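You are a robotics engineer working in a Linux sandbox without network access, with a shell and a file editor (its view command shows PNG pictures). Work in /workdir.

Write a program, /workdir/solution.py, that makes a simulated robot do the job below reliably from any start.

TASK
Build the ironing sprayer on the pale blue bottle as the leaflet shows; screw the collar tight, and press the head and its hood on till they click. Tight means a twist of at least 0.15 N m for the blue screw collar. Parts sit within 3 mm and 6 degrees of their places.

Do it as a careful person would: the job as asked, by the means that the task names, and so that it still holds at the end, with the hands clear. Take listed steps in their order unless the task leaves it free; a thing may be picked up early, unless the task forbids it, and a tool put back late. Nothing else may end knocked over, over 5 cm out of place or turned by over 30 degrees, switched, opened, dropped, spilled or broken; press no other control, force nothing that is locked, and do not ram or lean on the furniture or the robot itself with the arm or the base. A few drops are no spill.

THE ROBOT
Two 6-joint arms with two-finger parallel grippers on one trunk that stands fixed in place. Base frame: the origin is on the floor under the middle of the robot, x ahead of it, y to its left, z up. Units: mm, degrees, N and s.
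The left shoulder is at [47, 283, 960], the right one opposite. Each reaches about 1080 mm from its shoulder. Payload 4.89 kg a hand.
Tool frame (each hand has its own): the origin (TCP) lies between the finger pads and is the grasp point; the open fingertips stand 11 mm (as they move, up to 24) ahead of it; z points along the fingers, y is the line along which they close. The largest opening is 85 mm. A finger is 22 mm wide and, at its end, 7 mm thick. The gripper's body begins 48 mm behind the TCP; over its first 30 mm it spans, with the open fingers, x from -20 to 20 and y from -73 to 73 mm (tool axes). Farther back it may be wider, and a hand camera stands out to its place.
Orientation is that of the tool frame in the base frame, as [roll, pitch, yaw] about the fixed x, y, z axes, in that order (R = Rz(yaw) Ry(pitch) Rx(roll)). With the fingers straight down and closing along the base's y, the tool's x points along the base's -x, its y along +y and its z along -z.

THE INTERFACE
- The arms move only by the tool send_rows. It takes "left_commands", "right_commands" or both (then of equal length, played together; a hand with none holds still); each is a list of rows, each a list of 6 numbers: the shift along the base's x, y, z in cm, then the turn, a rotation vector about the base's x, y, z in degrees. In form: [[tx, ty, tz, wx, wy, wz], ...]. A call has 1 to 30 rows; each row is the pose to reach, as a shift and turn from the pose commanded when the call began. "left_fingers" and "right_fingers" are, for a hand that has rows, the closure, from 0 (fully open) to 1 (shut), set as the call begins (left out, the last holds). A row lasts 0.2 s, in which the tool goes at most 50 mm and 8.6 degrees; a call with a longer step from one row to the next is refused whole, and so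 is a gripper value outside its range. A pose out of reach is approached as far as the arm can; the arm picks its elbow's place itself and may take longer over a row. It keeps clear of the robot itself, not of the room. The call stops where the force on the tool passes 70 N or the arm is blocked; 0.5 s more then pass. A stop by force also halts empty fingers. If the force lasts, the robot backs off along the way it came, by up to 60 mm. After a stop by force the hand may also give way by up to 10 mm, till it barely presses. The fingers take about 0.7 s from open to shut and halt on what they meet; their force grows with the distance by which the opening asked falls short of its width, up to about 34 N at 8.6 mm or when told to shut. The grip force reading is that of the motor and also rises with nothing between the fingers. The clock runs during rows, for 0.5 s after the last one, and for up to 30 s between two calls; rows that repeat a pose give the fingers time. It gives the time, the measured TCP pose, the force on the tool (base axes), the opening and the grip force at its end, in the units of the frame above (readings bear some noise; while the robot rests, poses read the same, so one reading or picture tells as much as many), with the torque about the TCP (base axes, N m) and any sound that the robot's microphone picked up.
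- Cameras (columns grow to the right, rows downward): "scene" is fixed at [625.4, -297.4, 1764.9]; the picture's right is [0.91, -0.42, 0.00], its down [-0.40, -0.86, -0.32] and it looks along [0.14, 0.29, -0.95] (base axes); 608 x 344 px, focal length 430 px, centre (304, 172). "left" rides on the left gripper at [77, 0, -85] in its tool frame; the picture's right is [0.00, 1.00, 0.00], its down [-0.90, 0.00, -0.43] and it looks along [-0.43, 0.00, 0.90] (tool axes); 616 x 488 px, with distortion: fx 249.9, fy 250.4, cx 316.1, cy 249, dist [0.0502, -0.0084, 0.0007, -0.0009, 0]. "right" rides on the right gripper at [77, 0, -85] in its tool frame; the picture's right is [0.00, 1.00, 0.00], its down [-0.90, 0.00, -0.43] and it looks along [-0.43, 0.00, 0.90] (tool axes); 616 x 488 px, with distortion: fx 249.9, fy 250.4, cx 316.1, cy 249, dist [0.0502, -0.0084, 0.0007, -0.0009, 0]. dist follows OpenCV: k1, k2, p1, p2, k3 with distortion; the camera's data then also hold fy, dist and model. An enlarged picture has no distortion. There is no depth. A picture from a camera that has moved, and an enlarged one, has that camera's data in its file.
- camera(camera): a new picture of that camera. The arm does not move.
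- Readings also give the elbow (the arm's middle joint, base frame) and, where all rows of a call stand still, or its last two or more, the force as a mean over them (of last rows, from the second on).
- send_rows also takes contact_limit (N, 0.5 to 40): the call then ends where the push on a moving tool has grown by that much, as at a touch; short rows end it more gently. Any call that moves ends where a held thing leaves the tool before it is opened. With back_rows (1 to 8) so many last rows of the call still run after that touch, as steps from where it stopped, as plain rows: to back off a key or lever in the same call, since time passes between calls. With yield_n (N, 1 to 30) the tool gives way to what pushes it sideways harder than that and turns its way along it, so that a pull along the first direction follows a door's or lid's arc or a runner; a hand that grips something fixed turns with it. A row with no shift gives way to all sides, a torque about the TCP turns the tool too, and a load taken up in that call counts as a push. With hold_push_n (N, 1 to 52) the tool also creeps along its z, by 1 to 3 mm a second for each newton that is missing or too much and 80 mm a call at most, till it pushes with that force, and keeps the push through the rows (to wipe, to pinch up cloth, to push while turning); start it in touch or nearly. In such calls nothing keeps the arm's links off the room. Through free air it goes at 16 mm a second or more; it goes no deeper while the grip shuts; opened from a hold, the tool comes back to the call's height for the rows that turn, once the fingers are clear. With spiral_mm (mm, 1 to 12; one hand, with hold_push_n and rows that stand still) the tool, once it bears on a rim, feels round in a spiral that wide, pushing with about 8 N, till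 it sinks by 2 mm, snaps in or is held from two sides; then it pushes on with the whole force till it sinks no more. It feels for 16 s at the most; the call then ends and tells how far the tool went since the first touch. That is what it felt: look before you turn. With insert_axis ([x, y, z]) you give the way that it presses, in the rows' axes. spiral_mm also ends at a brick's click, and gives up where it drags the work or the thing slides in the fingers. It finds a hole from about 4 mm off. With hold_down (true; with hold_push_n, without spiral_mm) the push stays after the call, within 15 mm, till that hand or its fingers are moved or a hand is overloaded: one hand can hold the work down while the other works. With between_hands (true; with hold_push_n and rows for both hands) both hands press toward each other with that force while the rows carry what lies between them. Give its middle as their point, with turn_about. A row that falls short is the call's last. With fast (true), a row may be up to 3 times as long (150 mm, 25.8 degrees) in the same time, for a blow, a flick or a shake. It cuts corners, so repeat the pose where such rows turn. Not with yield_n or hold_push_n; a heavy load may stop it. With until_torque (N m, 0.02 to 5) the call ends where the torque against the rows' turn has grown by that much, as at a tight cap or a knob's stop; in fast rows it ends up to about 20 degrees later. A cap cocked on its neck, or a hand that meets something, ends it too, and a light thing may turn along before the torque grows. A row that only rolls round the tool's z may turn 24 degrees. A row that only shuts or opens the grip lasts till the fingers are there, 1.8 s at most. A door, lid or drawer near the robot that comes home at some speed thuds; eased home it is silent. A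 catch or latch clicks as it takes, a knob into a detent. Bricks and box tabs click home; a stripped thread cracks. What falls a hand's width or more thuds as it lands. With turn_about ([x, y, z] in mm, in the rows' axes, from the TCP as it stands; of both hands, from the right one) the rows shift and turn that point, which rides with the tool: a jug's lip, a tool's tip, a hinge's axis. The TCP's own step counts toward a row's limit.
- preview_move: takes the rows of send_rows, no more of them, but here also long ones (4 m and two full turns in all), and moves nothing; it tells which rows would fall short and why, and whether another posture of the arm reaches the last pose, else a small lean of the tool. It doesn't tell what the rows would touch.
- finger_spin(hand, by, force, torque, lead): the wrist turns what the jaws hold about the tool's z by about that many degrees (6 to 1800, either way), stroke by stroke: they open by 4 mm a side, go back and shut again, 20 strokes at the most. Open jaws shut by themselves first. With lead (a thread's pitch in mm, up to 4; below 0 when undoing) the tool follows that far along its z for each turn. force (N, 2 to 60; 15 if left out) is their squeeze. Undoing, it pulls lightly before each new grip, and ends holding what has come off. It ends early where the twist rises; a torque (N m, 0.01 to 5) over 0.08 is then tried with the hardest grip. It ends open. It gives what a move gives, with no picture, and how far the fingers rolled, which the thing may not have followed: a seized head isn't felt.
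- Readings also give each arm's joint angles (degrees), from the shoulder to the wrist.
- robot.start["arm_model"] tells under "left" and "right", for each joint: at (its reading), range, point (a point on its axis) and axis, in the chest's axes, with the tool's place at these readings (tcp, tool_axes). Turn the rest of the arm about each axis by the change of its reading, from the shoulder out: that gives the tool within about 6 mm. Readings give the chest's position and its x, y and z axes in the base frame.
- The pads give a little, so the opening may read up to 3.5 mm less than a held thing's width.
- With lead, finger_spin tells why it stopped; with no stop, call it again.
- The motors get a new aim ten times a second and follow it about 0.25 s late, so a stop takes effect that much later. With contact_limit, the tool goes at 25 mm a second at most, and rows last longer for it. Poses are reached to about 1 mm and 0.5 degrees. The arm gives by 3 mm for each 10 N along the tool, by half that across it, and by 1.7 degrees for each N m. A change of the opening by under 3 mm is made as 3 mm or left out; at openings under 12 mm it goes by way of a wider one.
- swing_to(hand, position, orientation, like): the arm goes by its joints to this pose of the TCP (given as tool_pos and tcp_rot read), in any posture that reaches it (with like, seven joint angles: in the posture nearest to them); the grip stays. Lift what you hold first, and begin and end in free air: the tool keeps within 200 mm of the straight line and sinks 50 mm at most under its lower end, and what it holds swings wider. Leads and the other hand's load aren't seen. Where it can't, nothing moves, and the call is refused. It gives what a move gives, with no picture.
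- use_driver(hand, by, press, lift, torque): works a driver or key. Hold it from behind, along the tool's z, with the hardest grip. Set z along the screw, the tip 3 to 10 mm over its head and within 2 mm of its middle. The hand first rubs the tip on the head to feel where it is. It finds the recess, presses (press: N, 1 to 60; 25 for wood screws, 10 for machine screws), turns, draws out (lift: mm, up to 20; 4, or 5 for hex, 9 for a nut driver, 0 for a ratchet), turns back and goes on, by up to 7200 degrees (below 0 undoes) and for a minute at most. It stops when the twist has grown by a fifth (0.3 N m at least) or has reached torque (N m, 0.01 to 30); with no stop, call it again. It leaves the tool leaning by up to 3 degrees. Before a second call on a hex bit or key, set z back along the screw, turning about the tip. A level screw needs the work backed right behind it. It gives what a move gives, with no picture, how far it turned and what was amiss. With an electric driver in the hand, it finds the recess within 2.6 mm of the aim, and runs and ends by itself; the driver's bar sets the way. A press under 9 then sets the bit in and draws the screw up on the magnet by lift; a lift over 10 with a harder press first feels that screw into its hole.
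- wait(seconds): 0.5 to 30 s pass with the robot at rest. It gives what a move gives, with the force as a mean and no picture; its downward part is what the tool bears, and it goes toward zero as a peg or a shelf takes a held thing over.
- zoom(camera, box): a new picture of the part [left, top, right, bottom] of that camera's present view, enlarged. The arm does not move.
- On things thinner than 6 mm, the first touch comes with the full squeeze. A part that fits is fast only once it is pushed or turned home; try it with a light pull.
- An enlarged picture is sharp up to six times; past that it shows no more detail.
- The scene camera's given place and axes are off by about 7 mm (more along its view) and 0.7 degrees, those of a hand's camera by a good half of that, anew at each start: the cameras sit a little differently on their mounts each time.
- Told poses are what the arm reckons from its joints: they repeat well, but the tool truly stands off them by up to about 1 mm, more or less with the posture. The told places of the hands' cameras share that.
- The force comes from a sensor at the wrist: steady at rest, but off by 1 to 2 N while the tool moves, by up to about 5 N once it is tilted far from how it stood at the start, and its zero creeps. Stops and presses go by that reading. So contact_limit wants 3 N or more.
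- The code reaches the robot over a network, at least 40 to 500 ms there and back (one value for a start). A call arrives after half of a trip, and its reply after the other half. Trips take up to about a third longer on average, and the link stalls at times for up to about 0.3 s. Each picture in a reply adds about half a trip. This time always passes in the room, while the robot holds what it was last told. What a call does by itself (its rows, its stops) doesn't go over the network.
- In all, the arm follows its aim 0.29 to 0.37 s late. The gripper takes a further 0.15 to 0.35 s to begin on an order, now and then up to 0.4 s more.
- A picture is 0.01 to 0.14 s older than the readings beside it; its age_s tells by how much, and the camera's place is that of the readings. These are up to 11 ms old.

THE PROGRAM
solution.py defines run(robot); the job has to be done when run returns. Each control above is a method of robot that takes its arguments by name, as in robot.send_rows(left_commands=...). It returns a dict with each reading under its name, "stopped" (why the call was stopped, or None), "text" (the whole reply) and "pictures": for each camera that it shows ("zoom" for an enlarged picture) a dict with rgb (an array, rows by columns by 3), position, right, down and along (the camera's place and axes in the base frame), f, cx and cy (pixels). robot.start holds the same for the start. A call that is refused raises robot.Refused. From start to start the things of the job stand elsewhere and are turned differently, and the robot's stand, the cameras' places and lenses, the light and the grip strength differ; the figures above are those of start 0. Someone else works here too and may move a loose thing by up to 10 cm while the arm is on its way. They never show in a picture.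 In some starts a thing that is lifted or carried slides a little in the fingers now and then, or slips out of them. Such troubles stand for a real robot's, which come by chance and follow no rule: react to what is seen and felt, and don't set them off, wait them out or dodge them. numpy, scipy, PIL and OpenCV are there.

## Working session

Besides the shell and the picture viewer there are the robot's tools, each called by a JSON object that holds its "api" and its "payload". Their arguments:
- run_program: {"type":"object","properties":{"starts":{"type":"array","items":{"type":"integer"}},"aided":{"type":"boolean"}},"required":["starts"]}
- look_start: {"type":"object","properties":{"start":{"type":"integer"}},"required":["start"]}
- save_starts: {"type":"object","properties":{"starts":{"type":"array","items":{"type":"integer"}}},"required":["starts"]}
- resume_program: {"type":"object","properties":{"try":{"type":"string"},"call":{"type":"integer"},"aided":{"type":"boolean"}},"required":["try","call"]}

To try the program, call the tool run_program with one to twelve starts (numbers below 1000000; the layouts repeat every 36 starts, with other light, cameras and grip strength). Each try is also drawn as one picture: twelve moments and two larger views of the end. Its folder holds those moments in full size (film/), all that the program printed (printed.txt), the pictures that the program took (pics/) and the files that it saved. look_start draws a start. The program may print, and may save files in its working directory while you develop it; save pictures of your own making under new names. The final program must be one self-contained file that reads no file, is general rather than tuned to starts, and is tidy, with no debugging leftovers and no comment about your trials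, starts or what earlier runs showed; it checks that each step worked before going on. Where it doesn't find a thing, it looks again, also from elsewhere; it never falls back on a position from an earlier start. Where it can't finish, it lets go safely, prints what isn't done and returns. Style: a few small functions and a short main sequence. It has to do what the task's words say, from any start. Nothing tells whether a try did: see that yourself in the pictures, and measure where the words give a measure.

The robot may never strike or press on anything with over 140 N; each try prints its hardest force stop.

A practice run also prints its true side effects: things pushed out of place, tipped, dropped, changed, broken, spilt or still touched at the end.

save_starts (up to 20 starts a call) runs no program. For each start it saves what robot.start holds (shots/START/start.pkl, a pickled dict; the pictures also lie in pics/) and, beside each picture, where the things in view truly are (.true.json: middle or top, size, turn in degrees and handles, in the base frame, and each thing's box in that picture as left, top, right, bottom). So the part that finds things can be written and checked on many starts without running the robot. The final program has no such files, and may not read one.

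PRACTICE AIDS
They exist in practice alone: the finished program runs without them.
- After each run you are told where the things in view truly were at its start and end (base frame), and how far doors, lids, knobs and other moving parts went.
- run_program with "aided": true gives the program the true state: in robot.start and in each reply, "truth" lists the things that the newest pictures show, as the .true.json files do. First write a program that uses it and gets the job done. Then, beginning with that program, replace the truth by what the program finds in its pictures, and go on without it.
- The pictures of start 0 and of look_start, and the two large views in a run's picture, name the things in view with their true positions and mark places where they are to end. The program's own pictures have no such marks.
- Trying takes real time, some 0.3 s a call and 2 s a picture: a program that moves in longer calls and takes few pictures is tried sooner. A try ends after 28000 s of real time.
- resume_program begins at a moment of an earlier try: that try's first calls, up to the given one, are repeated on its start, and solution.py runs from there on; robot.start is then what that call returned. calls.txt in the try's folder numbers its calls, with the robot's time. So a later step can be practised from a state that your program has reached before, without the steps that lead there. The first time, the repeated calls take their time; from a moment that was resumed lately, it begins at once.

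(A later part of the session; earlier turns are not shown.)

{"api": "run_program", "payload": {"starts": [84,85,87,89,90,92,94,96,97,101,102,105], "aided": true}}

```text
start 84: the program ran to its end; ended at 1442 s after 722 calls; force stops 0; side effects: none; picture: runs/051_start84/film.png
truly, at the start (base frame, mm): black neck seal middle [765.0, 260.0, 774.0], turned -90.0 degrees; white pump barrel middle [730.0, 200.0, 788.0], turned 1.0 degrees; long dip tube middle [765.0, 390.0, 802.0], turned -90.0 degrees; steel valve ball middle [870.0, 270.0, 782.0], turned -90.0 degrees; steel return spring middle [831.0, 212.0, 774.0], turned 132.0 degrees; green pump piston middle [787.0, 114.0, 785.0], turned -145.0 degrees; yellow guide bush middle [765.0, 40.0, 774.0], turned -90.0 degrees; blue trigger middle [875.0, 31.0, 806.0], turned -90.0 degrees; red spray nozzle middle [875.0, -55.0, 784.0], turned -90.0 degrees; blue screw collar middle [747.0, -9.0, 773.0], turned 159.0 degrees; white spray head middle [765.0, -109.0, 789.0], turned -90.0 degrees; blue head hood middle [836.0, -190.0, 773.0], turned -154.0 degrees
truly, at the end (base frame, mm): black neck seal middle [885.0, 150.0, 885.0], turned -122.0 degrees; white pump barrel middle [885.0, 150.0, 867.0], turned 7.0 degrees; long dip tube middle [884.0, 150.0, 813.0], turned -104.0 degrees; steel return spring middle [885.0, 149.0, 865.0], turned 166.0 degrees; green pump piston middle [885.0, 151.0, 900.0], turned -113.0 degrees; yellow guide bush middle [885.0, 150.0, 892.0], turned -107.0 degrees; blue trigger middle [885.0, 176.0, 911.0], turned -91.0 degrees; red spray nozzle middle [885.0, 187.0, 930.0], turned -91.0 degrees; blue screw collar middle [885.0, 150.0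, 888.0], turned 148.0 degrees; white spray head middle [885.0, 162.0, 927.0], turned -91.0 degrees; blue head hood middle [885.0, 147.0, 934.0], turned -91.0 degrees; pale blue sprayer bottle middle [885.0, 150.0, 824.0], turned -91.0 degrees; sprayer work board middle [840.0, 150.0, 794.0], turned -90.0 degrees
truly, parts that move: top left built-in cupboard drawer slides from 0 (shut) to 353 (open) mm: 0 at the start, 0 to 0 on the way, 0 at the end; left built-in cupboard door turns from 0 (shut) to 108 (open) degrees: 0 at the start, 0 to 0 on the way, 0 at the end; right built-in cupboard door turns from 0 (shut) to 108 (open) degrees: 0 at the start, 0 to 0 on the way, 0 at the end
end

start 85: the program ran to its end; ended at 1739 s after 864 calls; force stops 0; side effects: sp trigger on the floor; picture: runs/051_start85/film.png
truly, at the start (base frame, mm): black neck seal middle [715.0, 260.0, 774.0], turned -90.0 degrees; white pump barrel middle [672.0, 204.0, 788.0], turned 68.0 degrees; long dip tube middle [715.0, 390.0, 802.0], turned -90.0 degrees; steel valve ball middle [820.0, 270.0, 782.0], turned -90.0 degrees; steel return spring middle [847.0, 297.0, 774.0], turned -54.0 degrees; green pump piston middle [768.0, 280.0, 785.0], turned 178.0 degrees; yellow guide bush middle [715.0, 40.0, 774.0], turned -90.0 degrees; blue trigger middle [825.0, 31.0, 806.0], turned -90.0 degrees; red spray nozzle middle [825.0, -55.0, 784.0], turned -90.0 degrees; blue screw collar middle [768.0, -40.0, 773.0], turned 156.0 degrees; white spray head middle [715.0, -109.0, 789.0], turned -90.0 degrees; blue head hood middle [763.0, -153.0, 773.0], turned 108.0 degrees
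truly, at the end (base frame, mm): black neck seal middle [835.0, 150.0, 885.0], turned -60.0 degrees; white pump barrel middle [835.0, 150.0, 867.0], turned 77.0 degrees; long dip tube middle [835.0, 150.0, 813.0], turned -124.0 degrees; steel return spring middle [835.0, 150.0, 865.0], turned -56.0 degrees; green pump piston middle [835.0, 150.0, 900.0], turned -152.0 degrees; yellow guide bush middle [835.0, 150.0, 892.0], turned -98.0 degrees; blue trigger middle [491.0, 554.0, 8.0], turned -64.0 degrees; red spray nozzle middle [836.0, 185.0, 932.0], turned -91.0 degrees; blue screw collar middle [835.0, 150.0, 888.0], turned 148.0 degrees; white spray head middle [836.0, 161.0, 927.0], turned -91.0 degrees; blue head hood middle [835.0, 145.0, 934.0], turned -91.0 degrees; pale blue sprayer bottle middle [835.0, 150.0, 824.0], turned -91.0 degrees; sprayer work board middle [790.0, 150.0, 794.0], turned -90.0 degrees; sprayer leaflet middle [1160.0, 150.0, 883.0], turned -90.0 degrees
truly, parts that move: top left built-in cupboard drawer slides from 0 (shut) to 353 (open) mm: 0 at the start, 0 to 0 on the way, 0 at the end; left built-in cupboard door turns from 0 (shut) to 108 (open) degrees: 0 at the start, 0 to 0 on the way, 0 at the end
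FAILED slide on the trigger
end

start 87: the program ran to its end; ended at 1801 s after 666 calls; force stops 0; side effects: none; picture: runs/051_start87/film.png
truly, at the start (base frame, mm): black neck seal middle [765.0, 110.0, 774.0], turned -90.0 degrees; white pump barrel middle [745.0, 10.0, 788.0], turned 96.0 degrees; long dip tube middle [765.0, 240.0, 802.0], turned -90.0 degrees; steel return spring middle [787.0, 66.0, 774.0], turned 153.0 degrees; green pump piston middle [857.0, 51.0, 785.0], turned -135.0 degrees; yellow guide bush middle [765.0, -110.0, 774.0], turned -90.0 degrees; blue trigger middle [875.0, -119.0, 806.0], turned -90.0 degrees; red spray nozzle middle [875.0, -205.0, 784.0], turned -90.0 degrees; blue screw collar middle [869.0, -348.0, 773.0], turned -134.0 degrees; white spray head middle [765.0, -259.0, 789.0], turned -90.0 degrees; blue head hood middle [780.0, -166.0, 773.0], turned 26.0 degrees
truly, at the end (base frame, mm): black neck seal middle [886.0, 1.0, 885.0], turned -90.0 degrees; white pump barrel middle [886.0, 0.0, 867.0], turned 100.0 degrees; long dip tube middle [886.0, 0.0, 813.0], turned -122.0 degrees; steel return spring middle [885.0, 0.0, 865.0], turned 143.0 degrees; green pump piston middle [886.0, 0.0, 900.0], turned -95.0 degrees; yellow guide bush middle [886.0, 0.0, 892.0], turned -101.0 degrees; blue trigger middle [875.0, -119.0, 806.0], turned -90.0 degrees; red spray nozzle middle [875.0, -205.0, 784.0], turned -90.0 degrees; blue screw collar middle [885.0, 0.0, 888.0], turned -134.0 degrees; white spray head middle [807.0, -204.0, 784.0], turned -118.0 degrees; blue head hood middle [780.0, -166.0, 773.0], turned 26.0 degrees
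truly, parts that move: top left built-in cupboard drawer slides from 0 (shut) to 353 (open) mm: 0 at the start, 0 to 0 on the way, 0 at the end; left built-in cupboard door turns from 0 (shut) to 108 (open) degrees: 0 at the start, 0 to 0 on the way, 0 at the end
FAILED press on the head

start 89: the program ran to its end; ended at 2323 s after 920 calls; force stops 0; side effects: none; picture: runs/051_start89/film.png
truly, at the start (base frame, mm): black neck seal middle [815.0, 160.0, 774.0], turned -90.0 degrees; white pump barrel middle [773.0, 16.0, 788.0], turned 120.0 degrees; long dip tube middle [815.0, 290.0, 802.0], turned -90.0 degrees; steel return spring middle [846.0, 116.0, 774.0], turned 74.0 degrees; green pump piston middle [878.0, 55.0, 785.0], turned -168.0 degrees; yellow guide bush middle [815.0, -60.0, 774.0], turned -90.0 degrees; blue trigger middle [925.0, -69.0, 806.0], turned -90.0 degrees; red spray nozzle middle [925.0, -155.0, 784.0], turned -90.0 degrees; blue screw collar middle [791.0, -116.0, 773.0], turned -78.0 degrees; white spray head middle [815.0, -209.0, 789.0], turned -90.0 degrees; blue head hood middle [956.0, -304.0, 773.0], turned -31.0 degrees
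truly, at the end (base frame, mm): black neck seal middle [935.0, 50.0, 885.0], turned 48.0 degrees; white pump barrel middle [935.0, 50.0, 867.0], turned 108.0 degrees; long dip tube middle [935.0, 51.0, 813.0], turned -98.0 degrees; steel valve ball middle [1114.0, 71.0, 754.0], turned -132.0 degrees; steel return spring middle [935.0, 50.0, 865.0], turned 82.0 degrees; green pump piston middle [935.0, 51.0, 900.0], turned -161.0 degrees; yellow guide bush middle [935.0, 50.0, 892.0], turned -99.0 degrees; blue trigger middle [935.0, 76.0, 912.0], turned -90.0 degrees; red spray nozzle middle [935.0, 86.0, 931.0], turned -90.0 degrees; blue screw collar middle [935.0, 50.0, 888.0], turned -88.0 degrees; white spray head middle [935.0, 62.0, 927.0], turned -90.0 degrees; blue head hood middle [935.0, 46.0, 934.0], turned -90.0 degrees; pale blue sprayer bottle middle [935.0, 50.0, 824.0], turned -89.0 degrees; sprayer work board middle [890.0, 50.0, 794.0], turned -90.0 degrees
truly, parts that move: top left built-in cupboard drawer slides from 0 (shut) to 353 (open) mm: 0 at the start, 0 to 0 on the way, 0 at the end; left built-in cupboard door turns from 0 (shut) to 108 (open) degrees: 0 at the start, 0 to 0 on the way, 0 at the end
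FAILED put on the ball
end

start 90: the program ran to its end; ended at 1958 s after 920 calls; force stops 0; side effects: none; picture: runs/051_start90/film.png
truly, at the start (base frame, mm): black neck seal middle [765.0, 210.0, 774.0], turned -90.0 degrees; white pump barrel middle [765.0, 275.0, 788.0], turned -90.0 degrees; long dip tube middle [765.0, 340.0, 802.0], turned -90.0 degrees; steel return spring middle [831.0, 34.0, 774.0], turned 37.0 degrees; green pump piston middle [803.0, 39.0, 785.0], turned -2.0 degrees; yellow guide bush middle [765.0, -10.0, 774.0], turned -90.0 degrees; blue trigger middle [875.0, -19.0, 806.0], turned -90.0 degrees; red spray nozzle middle [875.0, -105.0, 784.0], turned -90.0 degrees; blue screw collar middle [791.0, -247.0, 773.0], turned -47.0 degrees; white spray head middle [765.0, -159.0, 789.0], turned -90.0 degrees; blue head hood middle [756.0, -90.0, 773.0], turned -175.0 degrees
truly, at the end (base frame, mm): black neck seal middle [885.0, 100.0, 885.0], turned 86.0 degrees; white pump barrel middle [885.0, 100.0, 867.0], turned -25.0 degrees; long dip tube middle [885.0, 100.0, 813.0], turned -88.0 degrees; steel return spring middle [885.0, 100.0, 865.0], turned -46.0 degrees; green pump piston middle [885.0, 101.0, 900.0], turned 35.0 degrees; yellow guide bush middle [886.0, 101.0, 892.0], turned -97.0 degrees; blue trigger middle [730.0, 390.0, 770.0], turned 139.0 degrees; red spray nozzle middle [886.0, 136.0, 931.0], turned -91.0 degrees; blue screw collar middle [885.0, 100.0, 888.0], turned -43.0 degrees; white spray head middle [885.0, 112.0, 927.0], turned -91.0 degrees; blue head hood middle [885.0, 96.0, 934.0], turned -91.0 degrees; pale blue sprayer bottle middle [885.0, 100.0, 824.0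], turned -89.0 degrees; sprayer work board middle [840.0, 100.0, 794.0], turned -90.0 degrees
truly, parts that move: top left built-in cupboard drawer slides from 0 (shut) to 353 (open) mm: 0 at the start, 0 to 0 on the way, 0 at the end; left built-in cupboard door turns from 0 (shut) to 108 (open) degrees: 0 at the start, 0 to 0 on the way, 0 at the end; right built-in cupboard door turns from 0 (shut) to 108 (open) degrees: 0 at the start, 0 to 0 on the way, 0 at the end
FAILED slide on the trigger
end

start 92: the program ran to its end; ended at 1778 s after 905 calls; force stops 0; side effects: none; picture: runs/051_start92/film.png
truly, at the start (base frame, mm): black neck seal middle [715.0, 260.0, 774.0], turned -90.0 degrees; white pump barrel middle [663.0, 138.0, 788.0], turned -144.0 degrees; long dip tube middle [715.0, 390.0, 802.0], turned -90.0 degrees; steel valve ball middle [820.0, 270.0, 782.0], turned -90.0 degrees; steel return spring middle [757.0, 224.0, 774.0], turned 43.0 degrees; green pump piston middle [761.0, 272.0, 785.0], turned 96.0 degrees; yellow guide bush middle [715.0, 40.0, 774.0], turned -90.0 degrees; blue trigger middle [825.0, 31.0, 806.0], turned -90.0 degrees; red spray nozzle middle [825.0, -55.0, 784.0], turned -90.0 degrees; blue screw collar middle [739.0, -178.0, 773.0], turned -79.0 degrees; white spray head middle [715.0, -109.0, 789.0], turned -90.0 degrees; blue head hood middle [797.0, -179.0, 773.0], turned -138.0 degrees; pale blue sprayer bottle middle [835.0, 150.0, 824.0], turned -90.0 degrees
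truly, at the end (base frame, mm): black neck seal middle [835.0, 150.0, 885.0], turned -92.0 degrees; white pump barrel middle [835.0, 150.0, 867.0], turned -32.0 degrees; long dip tube middle [835.0, 150.0, 813.0], turned -114.0 degrees; steel return spring middle [835.0, 151.0, 865.0], turned 88.0 degrees; green pump piston middle [835.0, 150.0, 900.0], turned 120.0 degrees; yellow guide bush middle [835.0, 150.0, 892.0], turned -91.0 degrees; blue trigger middle [679.0, 442.0, 770.0], turned 140.0 degrees; red spray nozzle middle [836.0, 185.0, 932.0], turned -91.0 degrees; blue screw collar middle [835.0, 150.0, 888.0], turned 152.0 degrees; white spray head middle [835.0, 161.0, 927.0], turned -91.0 degrees; blue head hood middle [835.0, 146.0, 934.0], turned -91.0 degrees; pale blue sprayer bottle middle [835.0, 150.0, 824.0], turned -91.0 degrees; sprayer work board middle [790.0, 150.0, 794.0], turned -90.0 degrees; sprayer leaflet middle [1160.0, 150.0, 883.0], turned -90.0 degrees
truly, parts that move: top left built-in cupboard drawer slides from 0 (shut) to 353 (open) mm: 0 at the start, 0 to 0 on the way, 0 at the end; left built-in cupboard door turns from 0 (shut) to 108 (open) degrees: 0 at the start, 0 to 0 on the way, 0 at the end
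FAILED slide on the trigger
end

start 94: the program ran to its end; ended at 2420 s after 951 calls; force stops 0; side effects: none; picture: runs/051_start94/film.png
truly, at the start (base frame, mm): black neck seal middle [665.0, 260.0, 774.0], turned -90.0 degrees; white pump barrel middle [619.0, 191.0, 788.0], turned 112.0 degrees; long dip tube middle [665.0, 390.0, 802.0], turned -90.0 degrees; steel return spring middle [725.0, 81.0, 774.0], turned -97.0 degrees; green pump piston middle [811.0, 297.0, 785.0], turned -153.0 degrees; yellow guide bush middle [665.0, 40.0, 774.0], turned -90.0 degrees; blue trigger middle [775.0, 31.0, 806.0], turned -90.0 degrees; red spray nozzle middle [775.0, -55.0, 784.0], turned -90.0 degrees; blue screw collar middle [714.0, -14.0, 773.0], turned 22.0 degrees; white spray head middle [665.0, -109.0, 789.0], turned -90.0 degrees; blue head hood middle [724.0, -137.0, 773.0], turned -164.0 degrees
truly, at the end (base frame, mm): black neck seal middle [787.0, 150.0, 885.0], turned -93.0 degrees; white pump barrel middle [787.0, 150.0, 867.0], turned -38.0 degrees; long dip tube middle [787.0, 149.0, 813.0], turned -118.0 degrees; steel return spring middle [787.0, 149.0, 865.0], turned -117.0 degrees; green pump piston middle [787.0, 149.0, 900.0], turned 158.0 degrees; yellow guide bush middle [676.0, 38.0, 771.0], turned -92.0 degrees; blue trigger middle [637.0, -40.0, 789.0], turned -120.0 degrees; red spray nozzle middle [777.0, -54.0, 784.0], turned -90.0 degrees; blue screw collar middle [786.0, 150.0, 885.0], turned 19.0 degrees; white spray head middle [796.0, 152.0, 929.0], turned -172.0 degrees; blue head hood middle [725.0, -137.0, 773.0], turned -164.0 degrees
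truly, parts that move: top left built-in cupboard drawer slides from 0 (shut) to 353 (open) mm: 0 at the start, 0 to 0 on the way, 0 at the end; left built-in cupboard door turns from 0 (shut) to 108 (open) degrees: 0 at the start, 0 to 0 on the way, 0 at the end
FAILED put on the bush
FAILED screw the collar tight
FAILED slide on the trigger
FAILED slide on the nozzle
FAILED press on the hood
FAILED set the head straight

start 96: the program ran to its end; ended at 2026 s after 887 calls; force stops 0; side effects: none; picture: runs/051_start96/film.png
truly, at the start (base frame, mm): black neck seal middle [665.0, 110.0, 774.0], turned -90.0 degrees; white pump barrel middle [632.0, 23.0, 788.0], turned -18.0 degrees; long dip tube middle [665.0, 240.0, 802.0], turned -90.0 degrees; steel valve ball middle [770.0, 120.0, 782.0], turned -90.0 degrees; steel return spring middle [812.0, 83.0, 774.0], turned -15.0 degrees; green pump piston middle [765.0, 149.0, 785.0], turned -145.0 degrees; yellow guide bush middle [665.0, -110.0, 774.0], turned -90.0 degrees; blue trigger middle [775.0, -119.0, 806.0], turned -90.0 degrees; red spray nozzle middle [775.0, -205.0, 784.0], turned -90.0 degrees; blue screw collar middle [708.0, -345.0, 773.0], turned 175.0 degrees; white spray head middle [665.0, -259.0, 789.0], turned -90.0 degrees; blue head hood middle [657.0, -154.0, 773.0], turned -175.0 degrees; pale blue sprayer bottle middle [785.0, 0.0, 824.0], turned -90.0 degrees; sprayer work board middle [740.0, 0.0, 794.0], turned -90.0 degrees
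truly, at the end (base frame, mm): black neck seal middle [785.0, 0.0, 885.0], turned -89.0 degrees; white pump barrel middle [785.0, 0.0, 867.0], turned -20.0 degrees; long dip tube middle [785.0, 0.0, 813.0], turned -101.0 degrees; steel return spring middle [784.0, 0.0, 865.0], turned -16.0 degrees; green pump piston middle [785.0, 1.0, 900.0], turned -152.0 degrees; yellow guide bush middle [785.0, 0.0, 892.0], turned -24.0 degrees; blue trigger middle [785.0, 26.0, 912.0], turned -91.0 degrees; red spray nozzle middle [785.0, 36.0, 931.0], turned -91.0 degrees; blue screw collar middle [785.0, 0.0, 888.0], turned -178.0 degrees; white spray head middle [785.0, 12.0, 927.0], turned -91.0 degrees; blue head hood middle [785.0, -4.0, 934.0], turned -91.0 degrees; pale blue sprayer bottle middle [785.0, 0.0, 824.0], turned -89.0 degrees; sprayer work board middle [740.0, 0.0, 794.0], turned -90.0 degrees; sprayer leaflet middle [1110.0, 0.0, 883.0], turned -90.0 degrees
truly, parts that move: top left built-in cupboard drawer slides from 0 (shut) to 353 (open) mm: 0 at the start, 0 to 0 on the way, 0 at the end; left built-in cupboard door turns from 0 (shut) to 108 (open) degrees: 0 at the start, 0 to 0 on the way, 0 at the end; right built-in cupboard door turns from 0 (shut) to 108 (open) degrees: 0 at the start, 0 to 0 on the way, 0 at the end
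end

start 97: the program ran to its end; ended at 1834 s after 896 calls; force stops 0; side effects: none; picture: runs/051_start97/film.png
truly, at the start (base frame, mm): black neck seal middle [715.0, 160.0, 774.0], turned -90.0 degrees; white pump barrel middle [639.0, 187.0, 788.0], turned 99.0 degrees; long dip tube middle [715.0, 290.0, 802.0], turned -90.0 degrees; steel valve ball middle [820.0, 170.0, 782.0], turned -90.0 degrees; steel return spring middle [803.0, 108.0, 774.0], turned 98.0 degrees; green pump piston middle [773.0, 20.0, 785.0], turned 32.0 degrees; yellow guide bush middle [715.0, -60.0, 774.0], turned -90.0 degrees; blue trigger middle [825.0, -69.0, 806.0], turned -90.0 degrees; red spray nozzle middle [825.0, -155.0, 784.0], turned -90.0 degrees; blue screw collar middle [745.0, -278.0, 773.0], turned -83.0 degrees; white spray head middle [715.0, -209.0, 789.0], turned -90.0 degrees; blue head hood middle [846.0, -284.0, 773.0], turned -77.0 degrees
truly, at the end (base frame, mm): black neck seal middle [835.0, 50.0, 885.0], turned -91.0 degrees; white pump barrel middle [835.0, 50.0, 867.0], turned 112.0 degrees; long dip tube middle [835.0, 50.0, 813.0], turned -103.0 degrees; steel return spring middle [835.0, 50.0, 865.0], turned 133.0 degrees; green pump piston middle [835.0, 51.0, 900.0], turned 32.0 degrees; yellow guide bush middle [835.0, 51.0, 892.0], turned 101.0 degrees; blue trigger middle [835.0, 78.0, 911.0], turned -90.0 degrees; red spray nozzle middle [836.0, 88.0, 931.0], turned -90.0 degrees; blue screw collar middle [835.0, 50.0, 888.0], turned -123.0 degrees; white spray head middle [835.0, 63.0, 927.0], turned -90.0 degrees; blue head hood middle [836.0, 47.0, 934.0], turned -90.0 degrees; pale blue sprayer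 bottle middle [835.0, 50.0, 824.0], turned -91.0 degrees; sprayer work board middle [790.0, 50.0, 794.0], turned -90.0 degrees; sprayer leaflet middle [1160.0, 50.0, 883.0], turned -90.0 degrees
truly, parts that move: top left built-in cupboard drawer slides from 0 (shut) to 353 (open) mm: 0 at the start, 0 to 0 on the way, 0 at the end; left built-in cupboard door turns from 0 (shut) to 108 (open) degrees: 0 at the start, 0 to 0 on the way, 0 at the end
end

start 101: the program ran to its end; ended at 2048 s after 1002 calls; force stops 0; side effects: sp nozzle is still touched; picture: runs/051_start101/film.png
truly, at the start (base frame, mm): black neck seal middle [815.0, 110.0, 774.0], turned -90.0 degrees; white pump barrel middle [752.0, -138.0, 788.0], turned 77.0 degrees; long dip tube middle [815.0, 240.0, 802.0], turned -90.0 degrees; steel valve ball middle [920.0, 120.0, 782.0], turned -90.0 degrees; steel return spring middle [901.0, -53.0, 774.0], turned -150.0 degrees; green pump piston middle [864.0, 36.0, 785.0], turned 79.0 degrees; yellow guide bush middle [815.0, -110.0, 774.0], turned -90.0 degrees; blue trigger middle [925.0, -119.0, 806.0], turned -90.0 degrees; red spray nozzle middle [925.0, -205.0, 784.0], turned -90.0 degrees; blue screw collar middle [815.0, -180.0, 773.0], turned -90.0 degrees; white spray head middle [815.0, -259.0, 789.0], turned -90.0 degrees; blue head hood middle [881.0, -218.0, 773.0], turned 96.0 degrees
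truly, at the end (base frame, mm): black neck seal middle [935.0, 0.0, 885.0], turned -91.0 degrees; white pump barrel middle [935.0, 0.0, 867.0], turned 73.0 degrees; long dip tube middle [935.0, 0.0, 813.0], turned -105.0 degrees; green pump piston middle [935.0, 0.0, 900.0], turned 86.0 degrees; yellow guide bush middle [935.0, 0.0, 892.0], turned -93.0 degrees; blue trigger middle [939.0, -101.0, 770.0], turned -104.0 degrees; red spray nozzle middle [977.0, 38.0, 931.0], turned -139.0 degrees; blue screw collar middle [935.0, 0.0, 888.0], turned -115.0 degrees; white spray head middle [943.0, 8.0, 927.0], turned -139.0 degrees; blue head hood middle [880.0, -218.0, 773.0], turned 96.0 degrees; pale blue sprayer bottle middle [935.0, 0.0, 824.0], turned -91.0 degrees; sprayer work board middle [890.0, 0.0, 794.0], turned -90.0 degrees; sprayer leaflet middle [1260.0, 0.0, 883.0], turned -90.0 degrees
truly, parts that move: top left built-in cupboard drawer slides from 0 (shut) to 353 (open) mm: 0 at the start, 0 to 0 on the way, 0 at the end; left built-in cupboard door turns from 0 (shut) to 108 (open) degrees: 0 at the start, 0 to 0 on the way, 0 at the end
FAILED slide on the trigger
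                        ^^^^^^^^^^^^^^^^^^^^^^^^^^^^^^^^^^^^
RuntimeError: too many calls

start 102: the program ran to its end; ended at 1762 s after 839 calls; force stops 0; side effects: none; picture: runs/051_start102/film.png
truly, at the start (base frame, mm): black neck seal middle [715.0, 260.0, 774.0], turned -90.0 degrees; white pump barrel middle [679.0, 90.0, 788.0], turned 50.0 degrees; long dip tube middle [715.0, 390.0, 802.0], turned -90.0 degrees; steel return spring middle [757.0, 250.0, 774.0], turned -76.0 degrees; green pump piston middle [820.0, 400.0, 785.0], turned -90.0 degrees; yellow guide bush middle [715.0, 40.0, 774.0], turned -90.0 degrees; blue trigger middle [825.0, 31.0, 806.0], turned -90.0 degrees; red spray nozzle middle [825.0, -55.0, 784.0], turned -90.0 degrees; blue screw collar middle [771.0, -190.0, 773.0], turned -26.0 degrees; white spray head middle [715.0, -109.0, 789.0], turned -90.0 degrees; blue head hood middle [838.0, -160.0, 773.0], turned 14.0 degrees; pale blue sprayer bottle middle [835.0, 150.0, 824.0], turned -90.0 degrees
truly, at the end (base frame, mm): black neck seal middle [836.0, 151.0, 885.0], turned -91.0 degrees; white pump barrel middle [836.0, 151.0, 867.0], turned 44.0 degrees; long dip tube middle [836.0, 151.0, 813.0], turned 99.0 degrees; steel return spring middle [836.0, 151.0, 865.0], turned -73.0 degrees; green pump piston middle [836.0, 151.0, 900.0], turned -78.0 degrees; yellow guide bush middle [836.0, 151.0, 892.0], turned -101.0 degrees; blue trigger middle [684.0, 441.0, 770.0], turned 141.0 degrees; red spray nozzle middle [836.0, 186.0, 931.0], turned -91.0 degrees; blue screw collar middle [836.0, 151.0, 888.0], turned -28.0 degrees; white spray head middle [836.0, 162.0, 927.0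], turned -91.0 degrees; blue head hood middle [836.0, 147.0, 934.0], turned -91.0 degrees; pale blue sprayer bottle middle [836.0, 151.0, 824.0], turned -91.0 degrees; sprayer work board middle [791.0, 151.0, 794.0], turned -90.0 degrees; sprayer leaflet middle [1160.0, 150.0, 883.0], turned -90.0 degrees
truly, parts that move: top left built-in cupboard drawer slides from 0 (shut) to 353 (open) mm: 0 at the start, 0 to 0 on the way, 0 at the end; left built-in cupboard door turns from 0 (shut) to 108 (open) degrees: 0 at the start, 0 to 0 on the way, 0 at the end
FAILED slide on the trigger
end

start 105: the program ran to its end; ended at 1783 s after 884 calls; force stops 0; side effects: none; picture: runs/051_start105/film.png
truly, at the start (base frame, mm): black neck seal middle [665.0, 160.0, 774.0], turned -90.0 degrees; white pump barrel middle [611.0, 163.0, 788.0], turned -169.0 degrees; long dip tube middle [665.0, 290.0, 802.0], turned -90.0 degrees; steel valve ball middle [770.0, 170.0, 782.0], turned -90.0 degrees; green pump piston middle [706.0, 163.0, 785.0], turned 70.0 degrees; yellow guide bush middle [665.0, -60.0, 774.0], turned -90.0 degrees; blue trigger middle [775.0, -69.0, 806.0], turned -90.0 degrees; red spray nozzle middle [775.0, -155.0, 784.0], turned -90.0 degrees; blue screw collar middle [683.0, -119.0, 773.0], turned -88.0 degrees; white spray head middle [665.0, -209.0, 789.0], turned -90.0 degrees; blue head hood middle [746.0, -208.0, 773.0], turned -73.0 degrees; pale blue sprayer bottle middle [785.0, 50.0, 824.0], turned -90.0 degrees; sprayer work board middle [740.0, 50.0, 794.0], turned -90.0 degrees
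truly, at the end (base frame, mm): black neck seal middle [785.0, 51.0, 885.0], turned -99.0 degrees; white pump barrel middle [785.0, 50.0, 867.0], turned -170.0 degrees; long dip tube middle [785.0, 50.0, 813.0], turned -94.0 degrees; steel valve ball middle [783.0, 100.0, 766.0], turned -64.0 degrees; green pump piston middle [785.0, 51.0, 900.0], turned 67.0 degrees; yellow guide bush middle [785.0, 51.0, 892.0], turned -100.0 degrees; blue trigger middle [786.0, 77.0, 911.0], turned -91.0 degrees; red spray nozzle middle [786.0, 88.0, 930.0], turned -91.0 degrees; blue screw collar middle [785.0, 50.0, 888.0], turned -105.0 degrees; white spray head middle [786.0, 63.0, 926.0], turned -91.0 degrees; blue head hood middle [786.0, 48.0, 934.0], turned -91.0 degrees; pale blue sprayer bottle middle [785.0, 50.0, 824.0], turned -90.0 degrees; sprayer work board middle [740.0, 50.0, 794.0], turned -90.0 degrees; sprayer leaflet middle [1110.0, 50.0, 883.0], turned -90.0 degrees
truly, parts that move: top left built-in cupboard drawer slides from 0 (shut) to 353 (open) mm: 0 at the start, 0 to 0 on the way, 0 at the end; left built-in cupboard door turns from 0 (shut) to 108 (open) degrees: 0 at the start, 0 to 0 on the way, 0 at the end
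FAILED put on the ball
end
```

```bash
cd /workdir; for d in runs/051_*; do echo "--- $d $(grep -E '^end' $d/log.txt)"; grep -A1 -E '^@@' $d/log.txt | grep -E '^@@|^   T' | grep -v 'on purpose\|plan' | tr -s ' ' | sed 's/@@ //; s/put on the //; s/\.0//g' | cut -c1-100 | tr '\n' ';'; echo; done
```

```text
--- runs/051_start101 end c1002 2613s
DROP bush row 3/10 at [-119.8 -109.33 118.68];OK bush after 1 c310;DROP collar row 2/12 at [-120.86 -179.31 79.75]; T blue screw collar [815, -181, 773] -84 0 [762, 783];OK collar after 1 c373;DROP trigger row 3/13 at [ -10.8 -107. 1768];trouble there is no room to grip the trigger;trouble there is no room to grip the trigger;trouble there is no room to grip the trigger;FAILED slide on the trigger c583;DROP nozzle row 3/14 at [ -11.15 -213.24 126.77];trouble the nozzle does not go onto the nose;trouble the nozzle does not go onto the nose;
--- runs/051_start102 end c839 2212s
DROP dip tube row 7/12 at [-84.53 144.58 152.46];OK dip tube after 1 c192;DROP collar row 7/15 at [ -556 -270.46 182.69];OK collar after 1 c375;DROP trigger row 5/10 at [ -8.74 -107.5 243.16];trouble stopped in row 19 (right hand): the arm was blocked (forearm on something outside); the co;trouble stopped in row 7 (right hand): the arm was blocked (forearm on something outside); the com;trouble the head is out of reach;FAILED slide on the trigger c631;DROP nozzle row 4/12 at [ -7.45 -213.22 1571];OK slide on the nozzle after 1 c742;
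--- runs/051_start105 end c884 2340s
DROP ball row 3/8 at [-15.49 1218 122.73];trouble there is no room to grip the ball;trouble there is no room to grip the ball;trouble there is no room to grip the ball;FAILED ball c239;DROP collar row 2/11 at [-101.6 -169.25 79.52];OK collar after 1 c414;DROP trigger row 2/8 at [ -9.78 -107.29 141.72];trouble stopped in row 4 (left hand): the held thing left the tool; the commanded pose is now the ;OK slide on the trigger after 2 c685;DROP nozzle row 4/12 at [ -9.66 -213.64 156.96];OK slide on the nozzle after 1 c813;
--- runs/051_start84 end c722 2074s
DROP seal row 4/9 at [-1208 110.25 147.18];OK seal after 1 c101;DROP bush row 4/10 at [-1208 -109.64 149.98];OK bush after 1 c319;DROP nozzle row 3/13 at [ -9.7 -214.71 126.39];OK slide on the nozzle after 1 c613;DROP hood row 7/16 at [ -48.89 -307.39 2113];OK press on the hood after 1 c699;
--- runs/051_start85 end c864 2362s
DROP dip tube row 7/13 at [-95.22 176.44 152.65];OK dip tube after 1 c180;DROP ball row 3/15 at [-15.13 119.86 122.17]; T steel valve ball [820, 270, 782] -86 47 [775, 789];OK ball after 1 c237;DROP trigger row 6/11 at [-12.13 -93.57 243.56];trouble the head is out of reach;trouble the head is out of reach;trouble stopped in row 18 (left hand): the held thing left the tool; the commanded pose is now the;trouble something fell;trouble the trigger was not found;FAILED slide on the trigger c624;DROP hood row 27/40 at [-145.51 -120.23 206.79];OK press on the hood after 1 c837;
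--- runs/051_start87 end c666 2275s
DROP dip tube row 3/12 at [-121.5 240.71 117. ];OK dip tube after 1 c168;DROP collar row 5/16 at [ -14.43 -347.97 183.88];OK collar after 1 c359;DROP head row 6/13 at [-102.4 -240.49 183.75];trouble the head was not found;trouble the head was not found;trouble the head was not found;FAILED press on the head c660;
--- runs/051_start89 end c920 2717s
DROP seal row 2/9 at [-120.11 109.15 84.19]; T black neck seal [806, 157, 772] -85 45 [757, 788];OK seal after 1 c101;DROP ball row 2/8 at [-14.29 119.34 91.27];trouble the ball was not found;trouble the part is not in the fingers as it should be;trouble the part is not in the fingers as it should be;FAILED ball c337;DROP nozzle row 8/14 at [ -14.79 -159.94 218.34];OK slide on the nozzle after 1 c769;DROP hood row 2/16 at [-150.49 -195.17 77.32];OK press on the hood after 1 c894;
--- runs/051_start90 end c920 2468s
DROP ball row 2/8 at [-14.82 119.6 91.61]; T steel valve ball [870, 220, 782] -78 104 [776, 788];OK ball after 1 c194;DROP piston row 2/7 at [-82.48 -60.72 80.91]; T green pump piston [803, 39, 785] -3 0 [762, 808];OK piston after 1 c286;trouble stopped in row 5 (right hand): the held thing left the tool; the commanded pose is now the;OK bush after 1 c338;trouble stopped in row 3 (right hand): the held thing left the tool; the commanded pose is now the;trouble the head is out of reach;trouble the head is out of reach;trouble the head is out of reach;FAILED slide on the trigger c622;DROP nozzle row 6/13 at [ -117 -214.45 216.53];OK slide on the nozzle after 1 c743;trouble the hood is not where it was seen;DROP hood row 5/14 at [-169.58 -256.71 178.65];OK press on the hood after 2 c895;
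--- runs/051_start92 end c905 2167s
trouble the part is not in the fingers as it should be;trouble there is no room to grip the barrel;OK barrel after 2 c158;DROP ball row 3/8 at [-148 119.88 121.84];OK ball after 1 c255;DROP bush row 5/10 at [-120.63 -1104 183.76];OK bush after 1 c376;DROP trigger row 2/10 at [ -10.12 -1086 142.4 ];trouble the head is out of reach;trouble the head is out of reach;trouble the head is out of reach;FAILED slide on the trigger c709;DROP hood row 8/15 at [ -36.64 -260.51 2138];OK press on the hood after 1 c878;
--- runs/051_start94 end c951 2752s
trouble stopped in row 7 (left hand): the held thing left the tool; the commanded pose is now the ;OK barrel after 1 c123;DROP ball row 2/8 at [-15.72 119.67 91.81]; T steel valve ball [857, 290, 766] -82 131 [760, 772];trouble stopped in row 1 (left hand): the held thing left the tool; the commanded pose is now the ;OK ball after 2 c258;DROP bush row 3/10 at [-119.92 -110.51 1186];trouble the bush is not where it was seen;trouble the bush is not where it was seen;trouble the bush is not where it was seen;FAILED bush c388;trouble the collar is stuck before it is down;trouble the collar is not seen;trouble the collar is not seen;trouble the collar is not seen;FAILED screw the collar tight c585;DROP trigger row 2/8 at [ -9.13 -107.17 142.94];trouble stopped in row 9 (left hand): the held thing left the tool; the commanded pose is now the ;trouble stopped in row 7 (right hand): the arm was blocked (forearm on something outside); the com;trouble the head is not seen in its place;FAILED slide on the trigger c795;trouble the head is not seen in its place;trouble the head is not seen in its place;trouble the head is not seen in its place;trouble the head is not seen in its place;FAILED slide on the nozzle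 c845;trouble the head is not seen in its place;trouble the head is not seen in its place;trouble the head is not seen in its place;trouble the head is not seen in its place;FAILED press on the hood c895;trouble the head is not seen in its place;trouble the head is not seen in its place;trouble the head is not seen in its place;trouble the head is not seen in its place;FAILED set the head straight c945;
--- runs/051_start96 end c887 2504s
DROP barrel row 2/9 at [-153.51 22.47 79.8 ];OK barrel after 1 c130;DROP bush row 3/11 at [-119.75 -109.47 118.38];OK bush after 1 c363;DROP head row 4/13 at [-119.51 -270.83 152.74];OK press on the head after 1 c591;DROP hood row 3/13 at [-149.21 -1942 1126];OK press on the hood after 1 c860;
--- runs/051_start97 end c896 2474s
DROP barrel row 2/11 at [-196.24 137.58 80.34];OK barrel after 1 c130;trouble stopped in row 1 (right hand): the held thing left the tool; the commanded pose is now the;trouble stopped in row 5 (right hand): the held thing left the tool; the commanded pose is now the;OK bush after 2 c371;DROP nozzle row 5/13 at [ -10.46 -213.82 186.71];OK slide on the nozzle after 1 c740;trouble the hood is not where it was seen;DROP hood row 11/17 at [ 17.92 -228.28 2107];OK press on the hood after 2 c889;
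```

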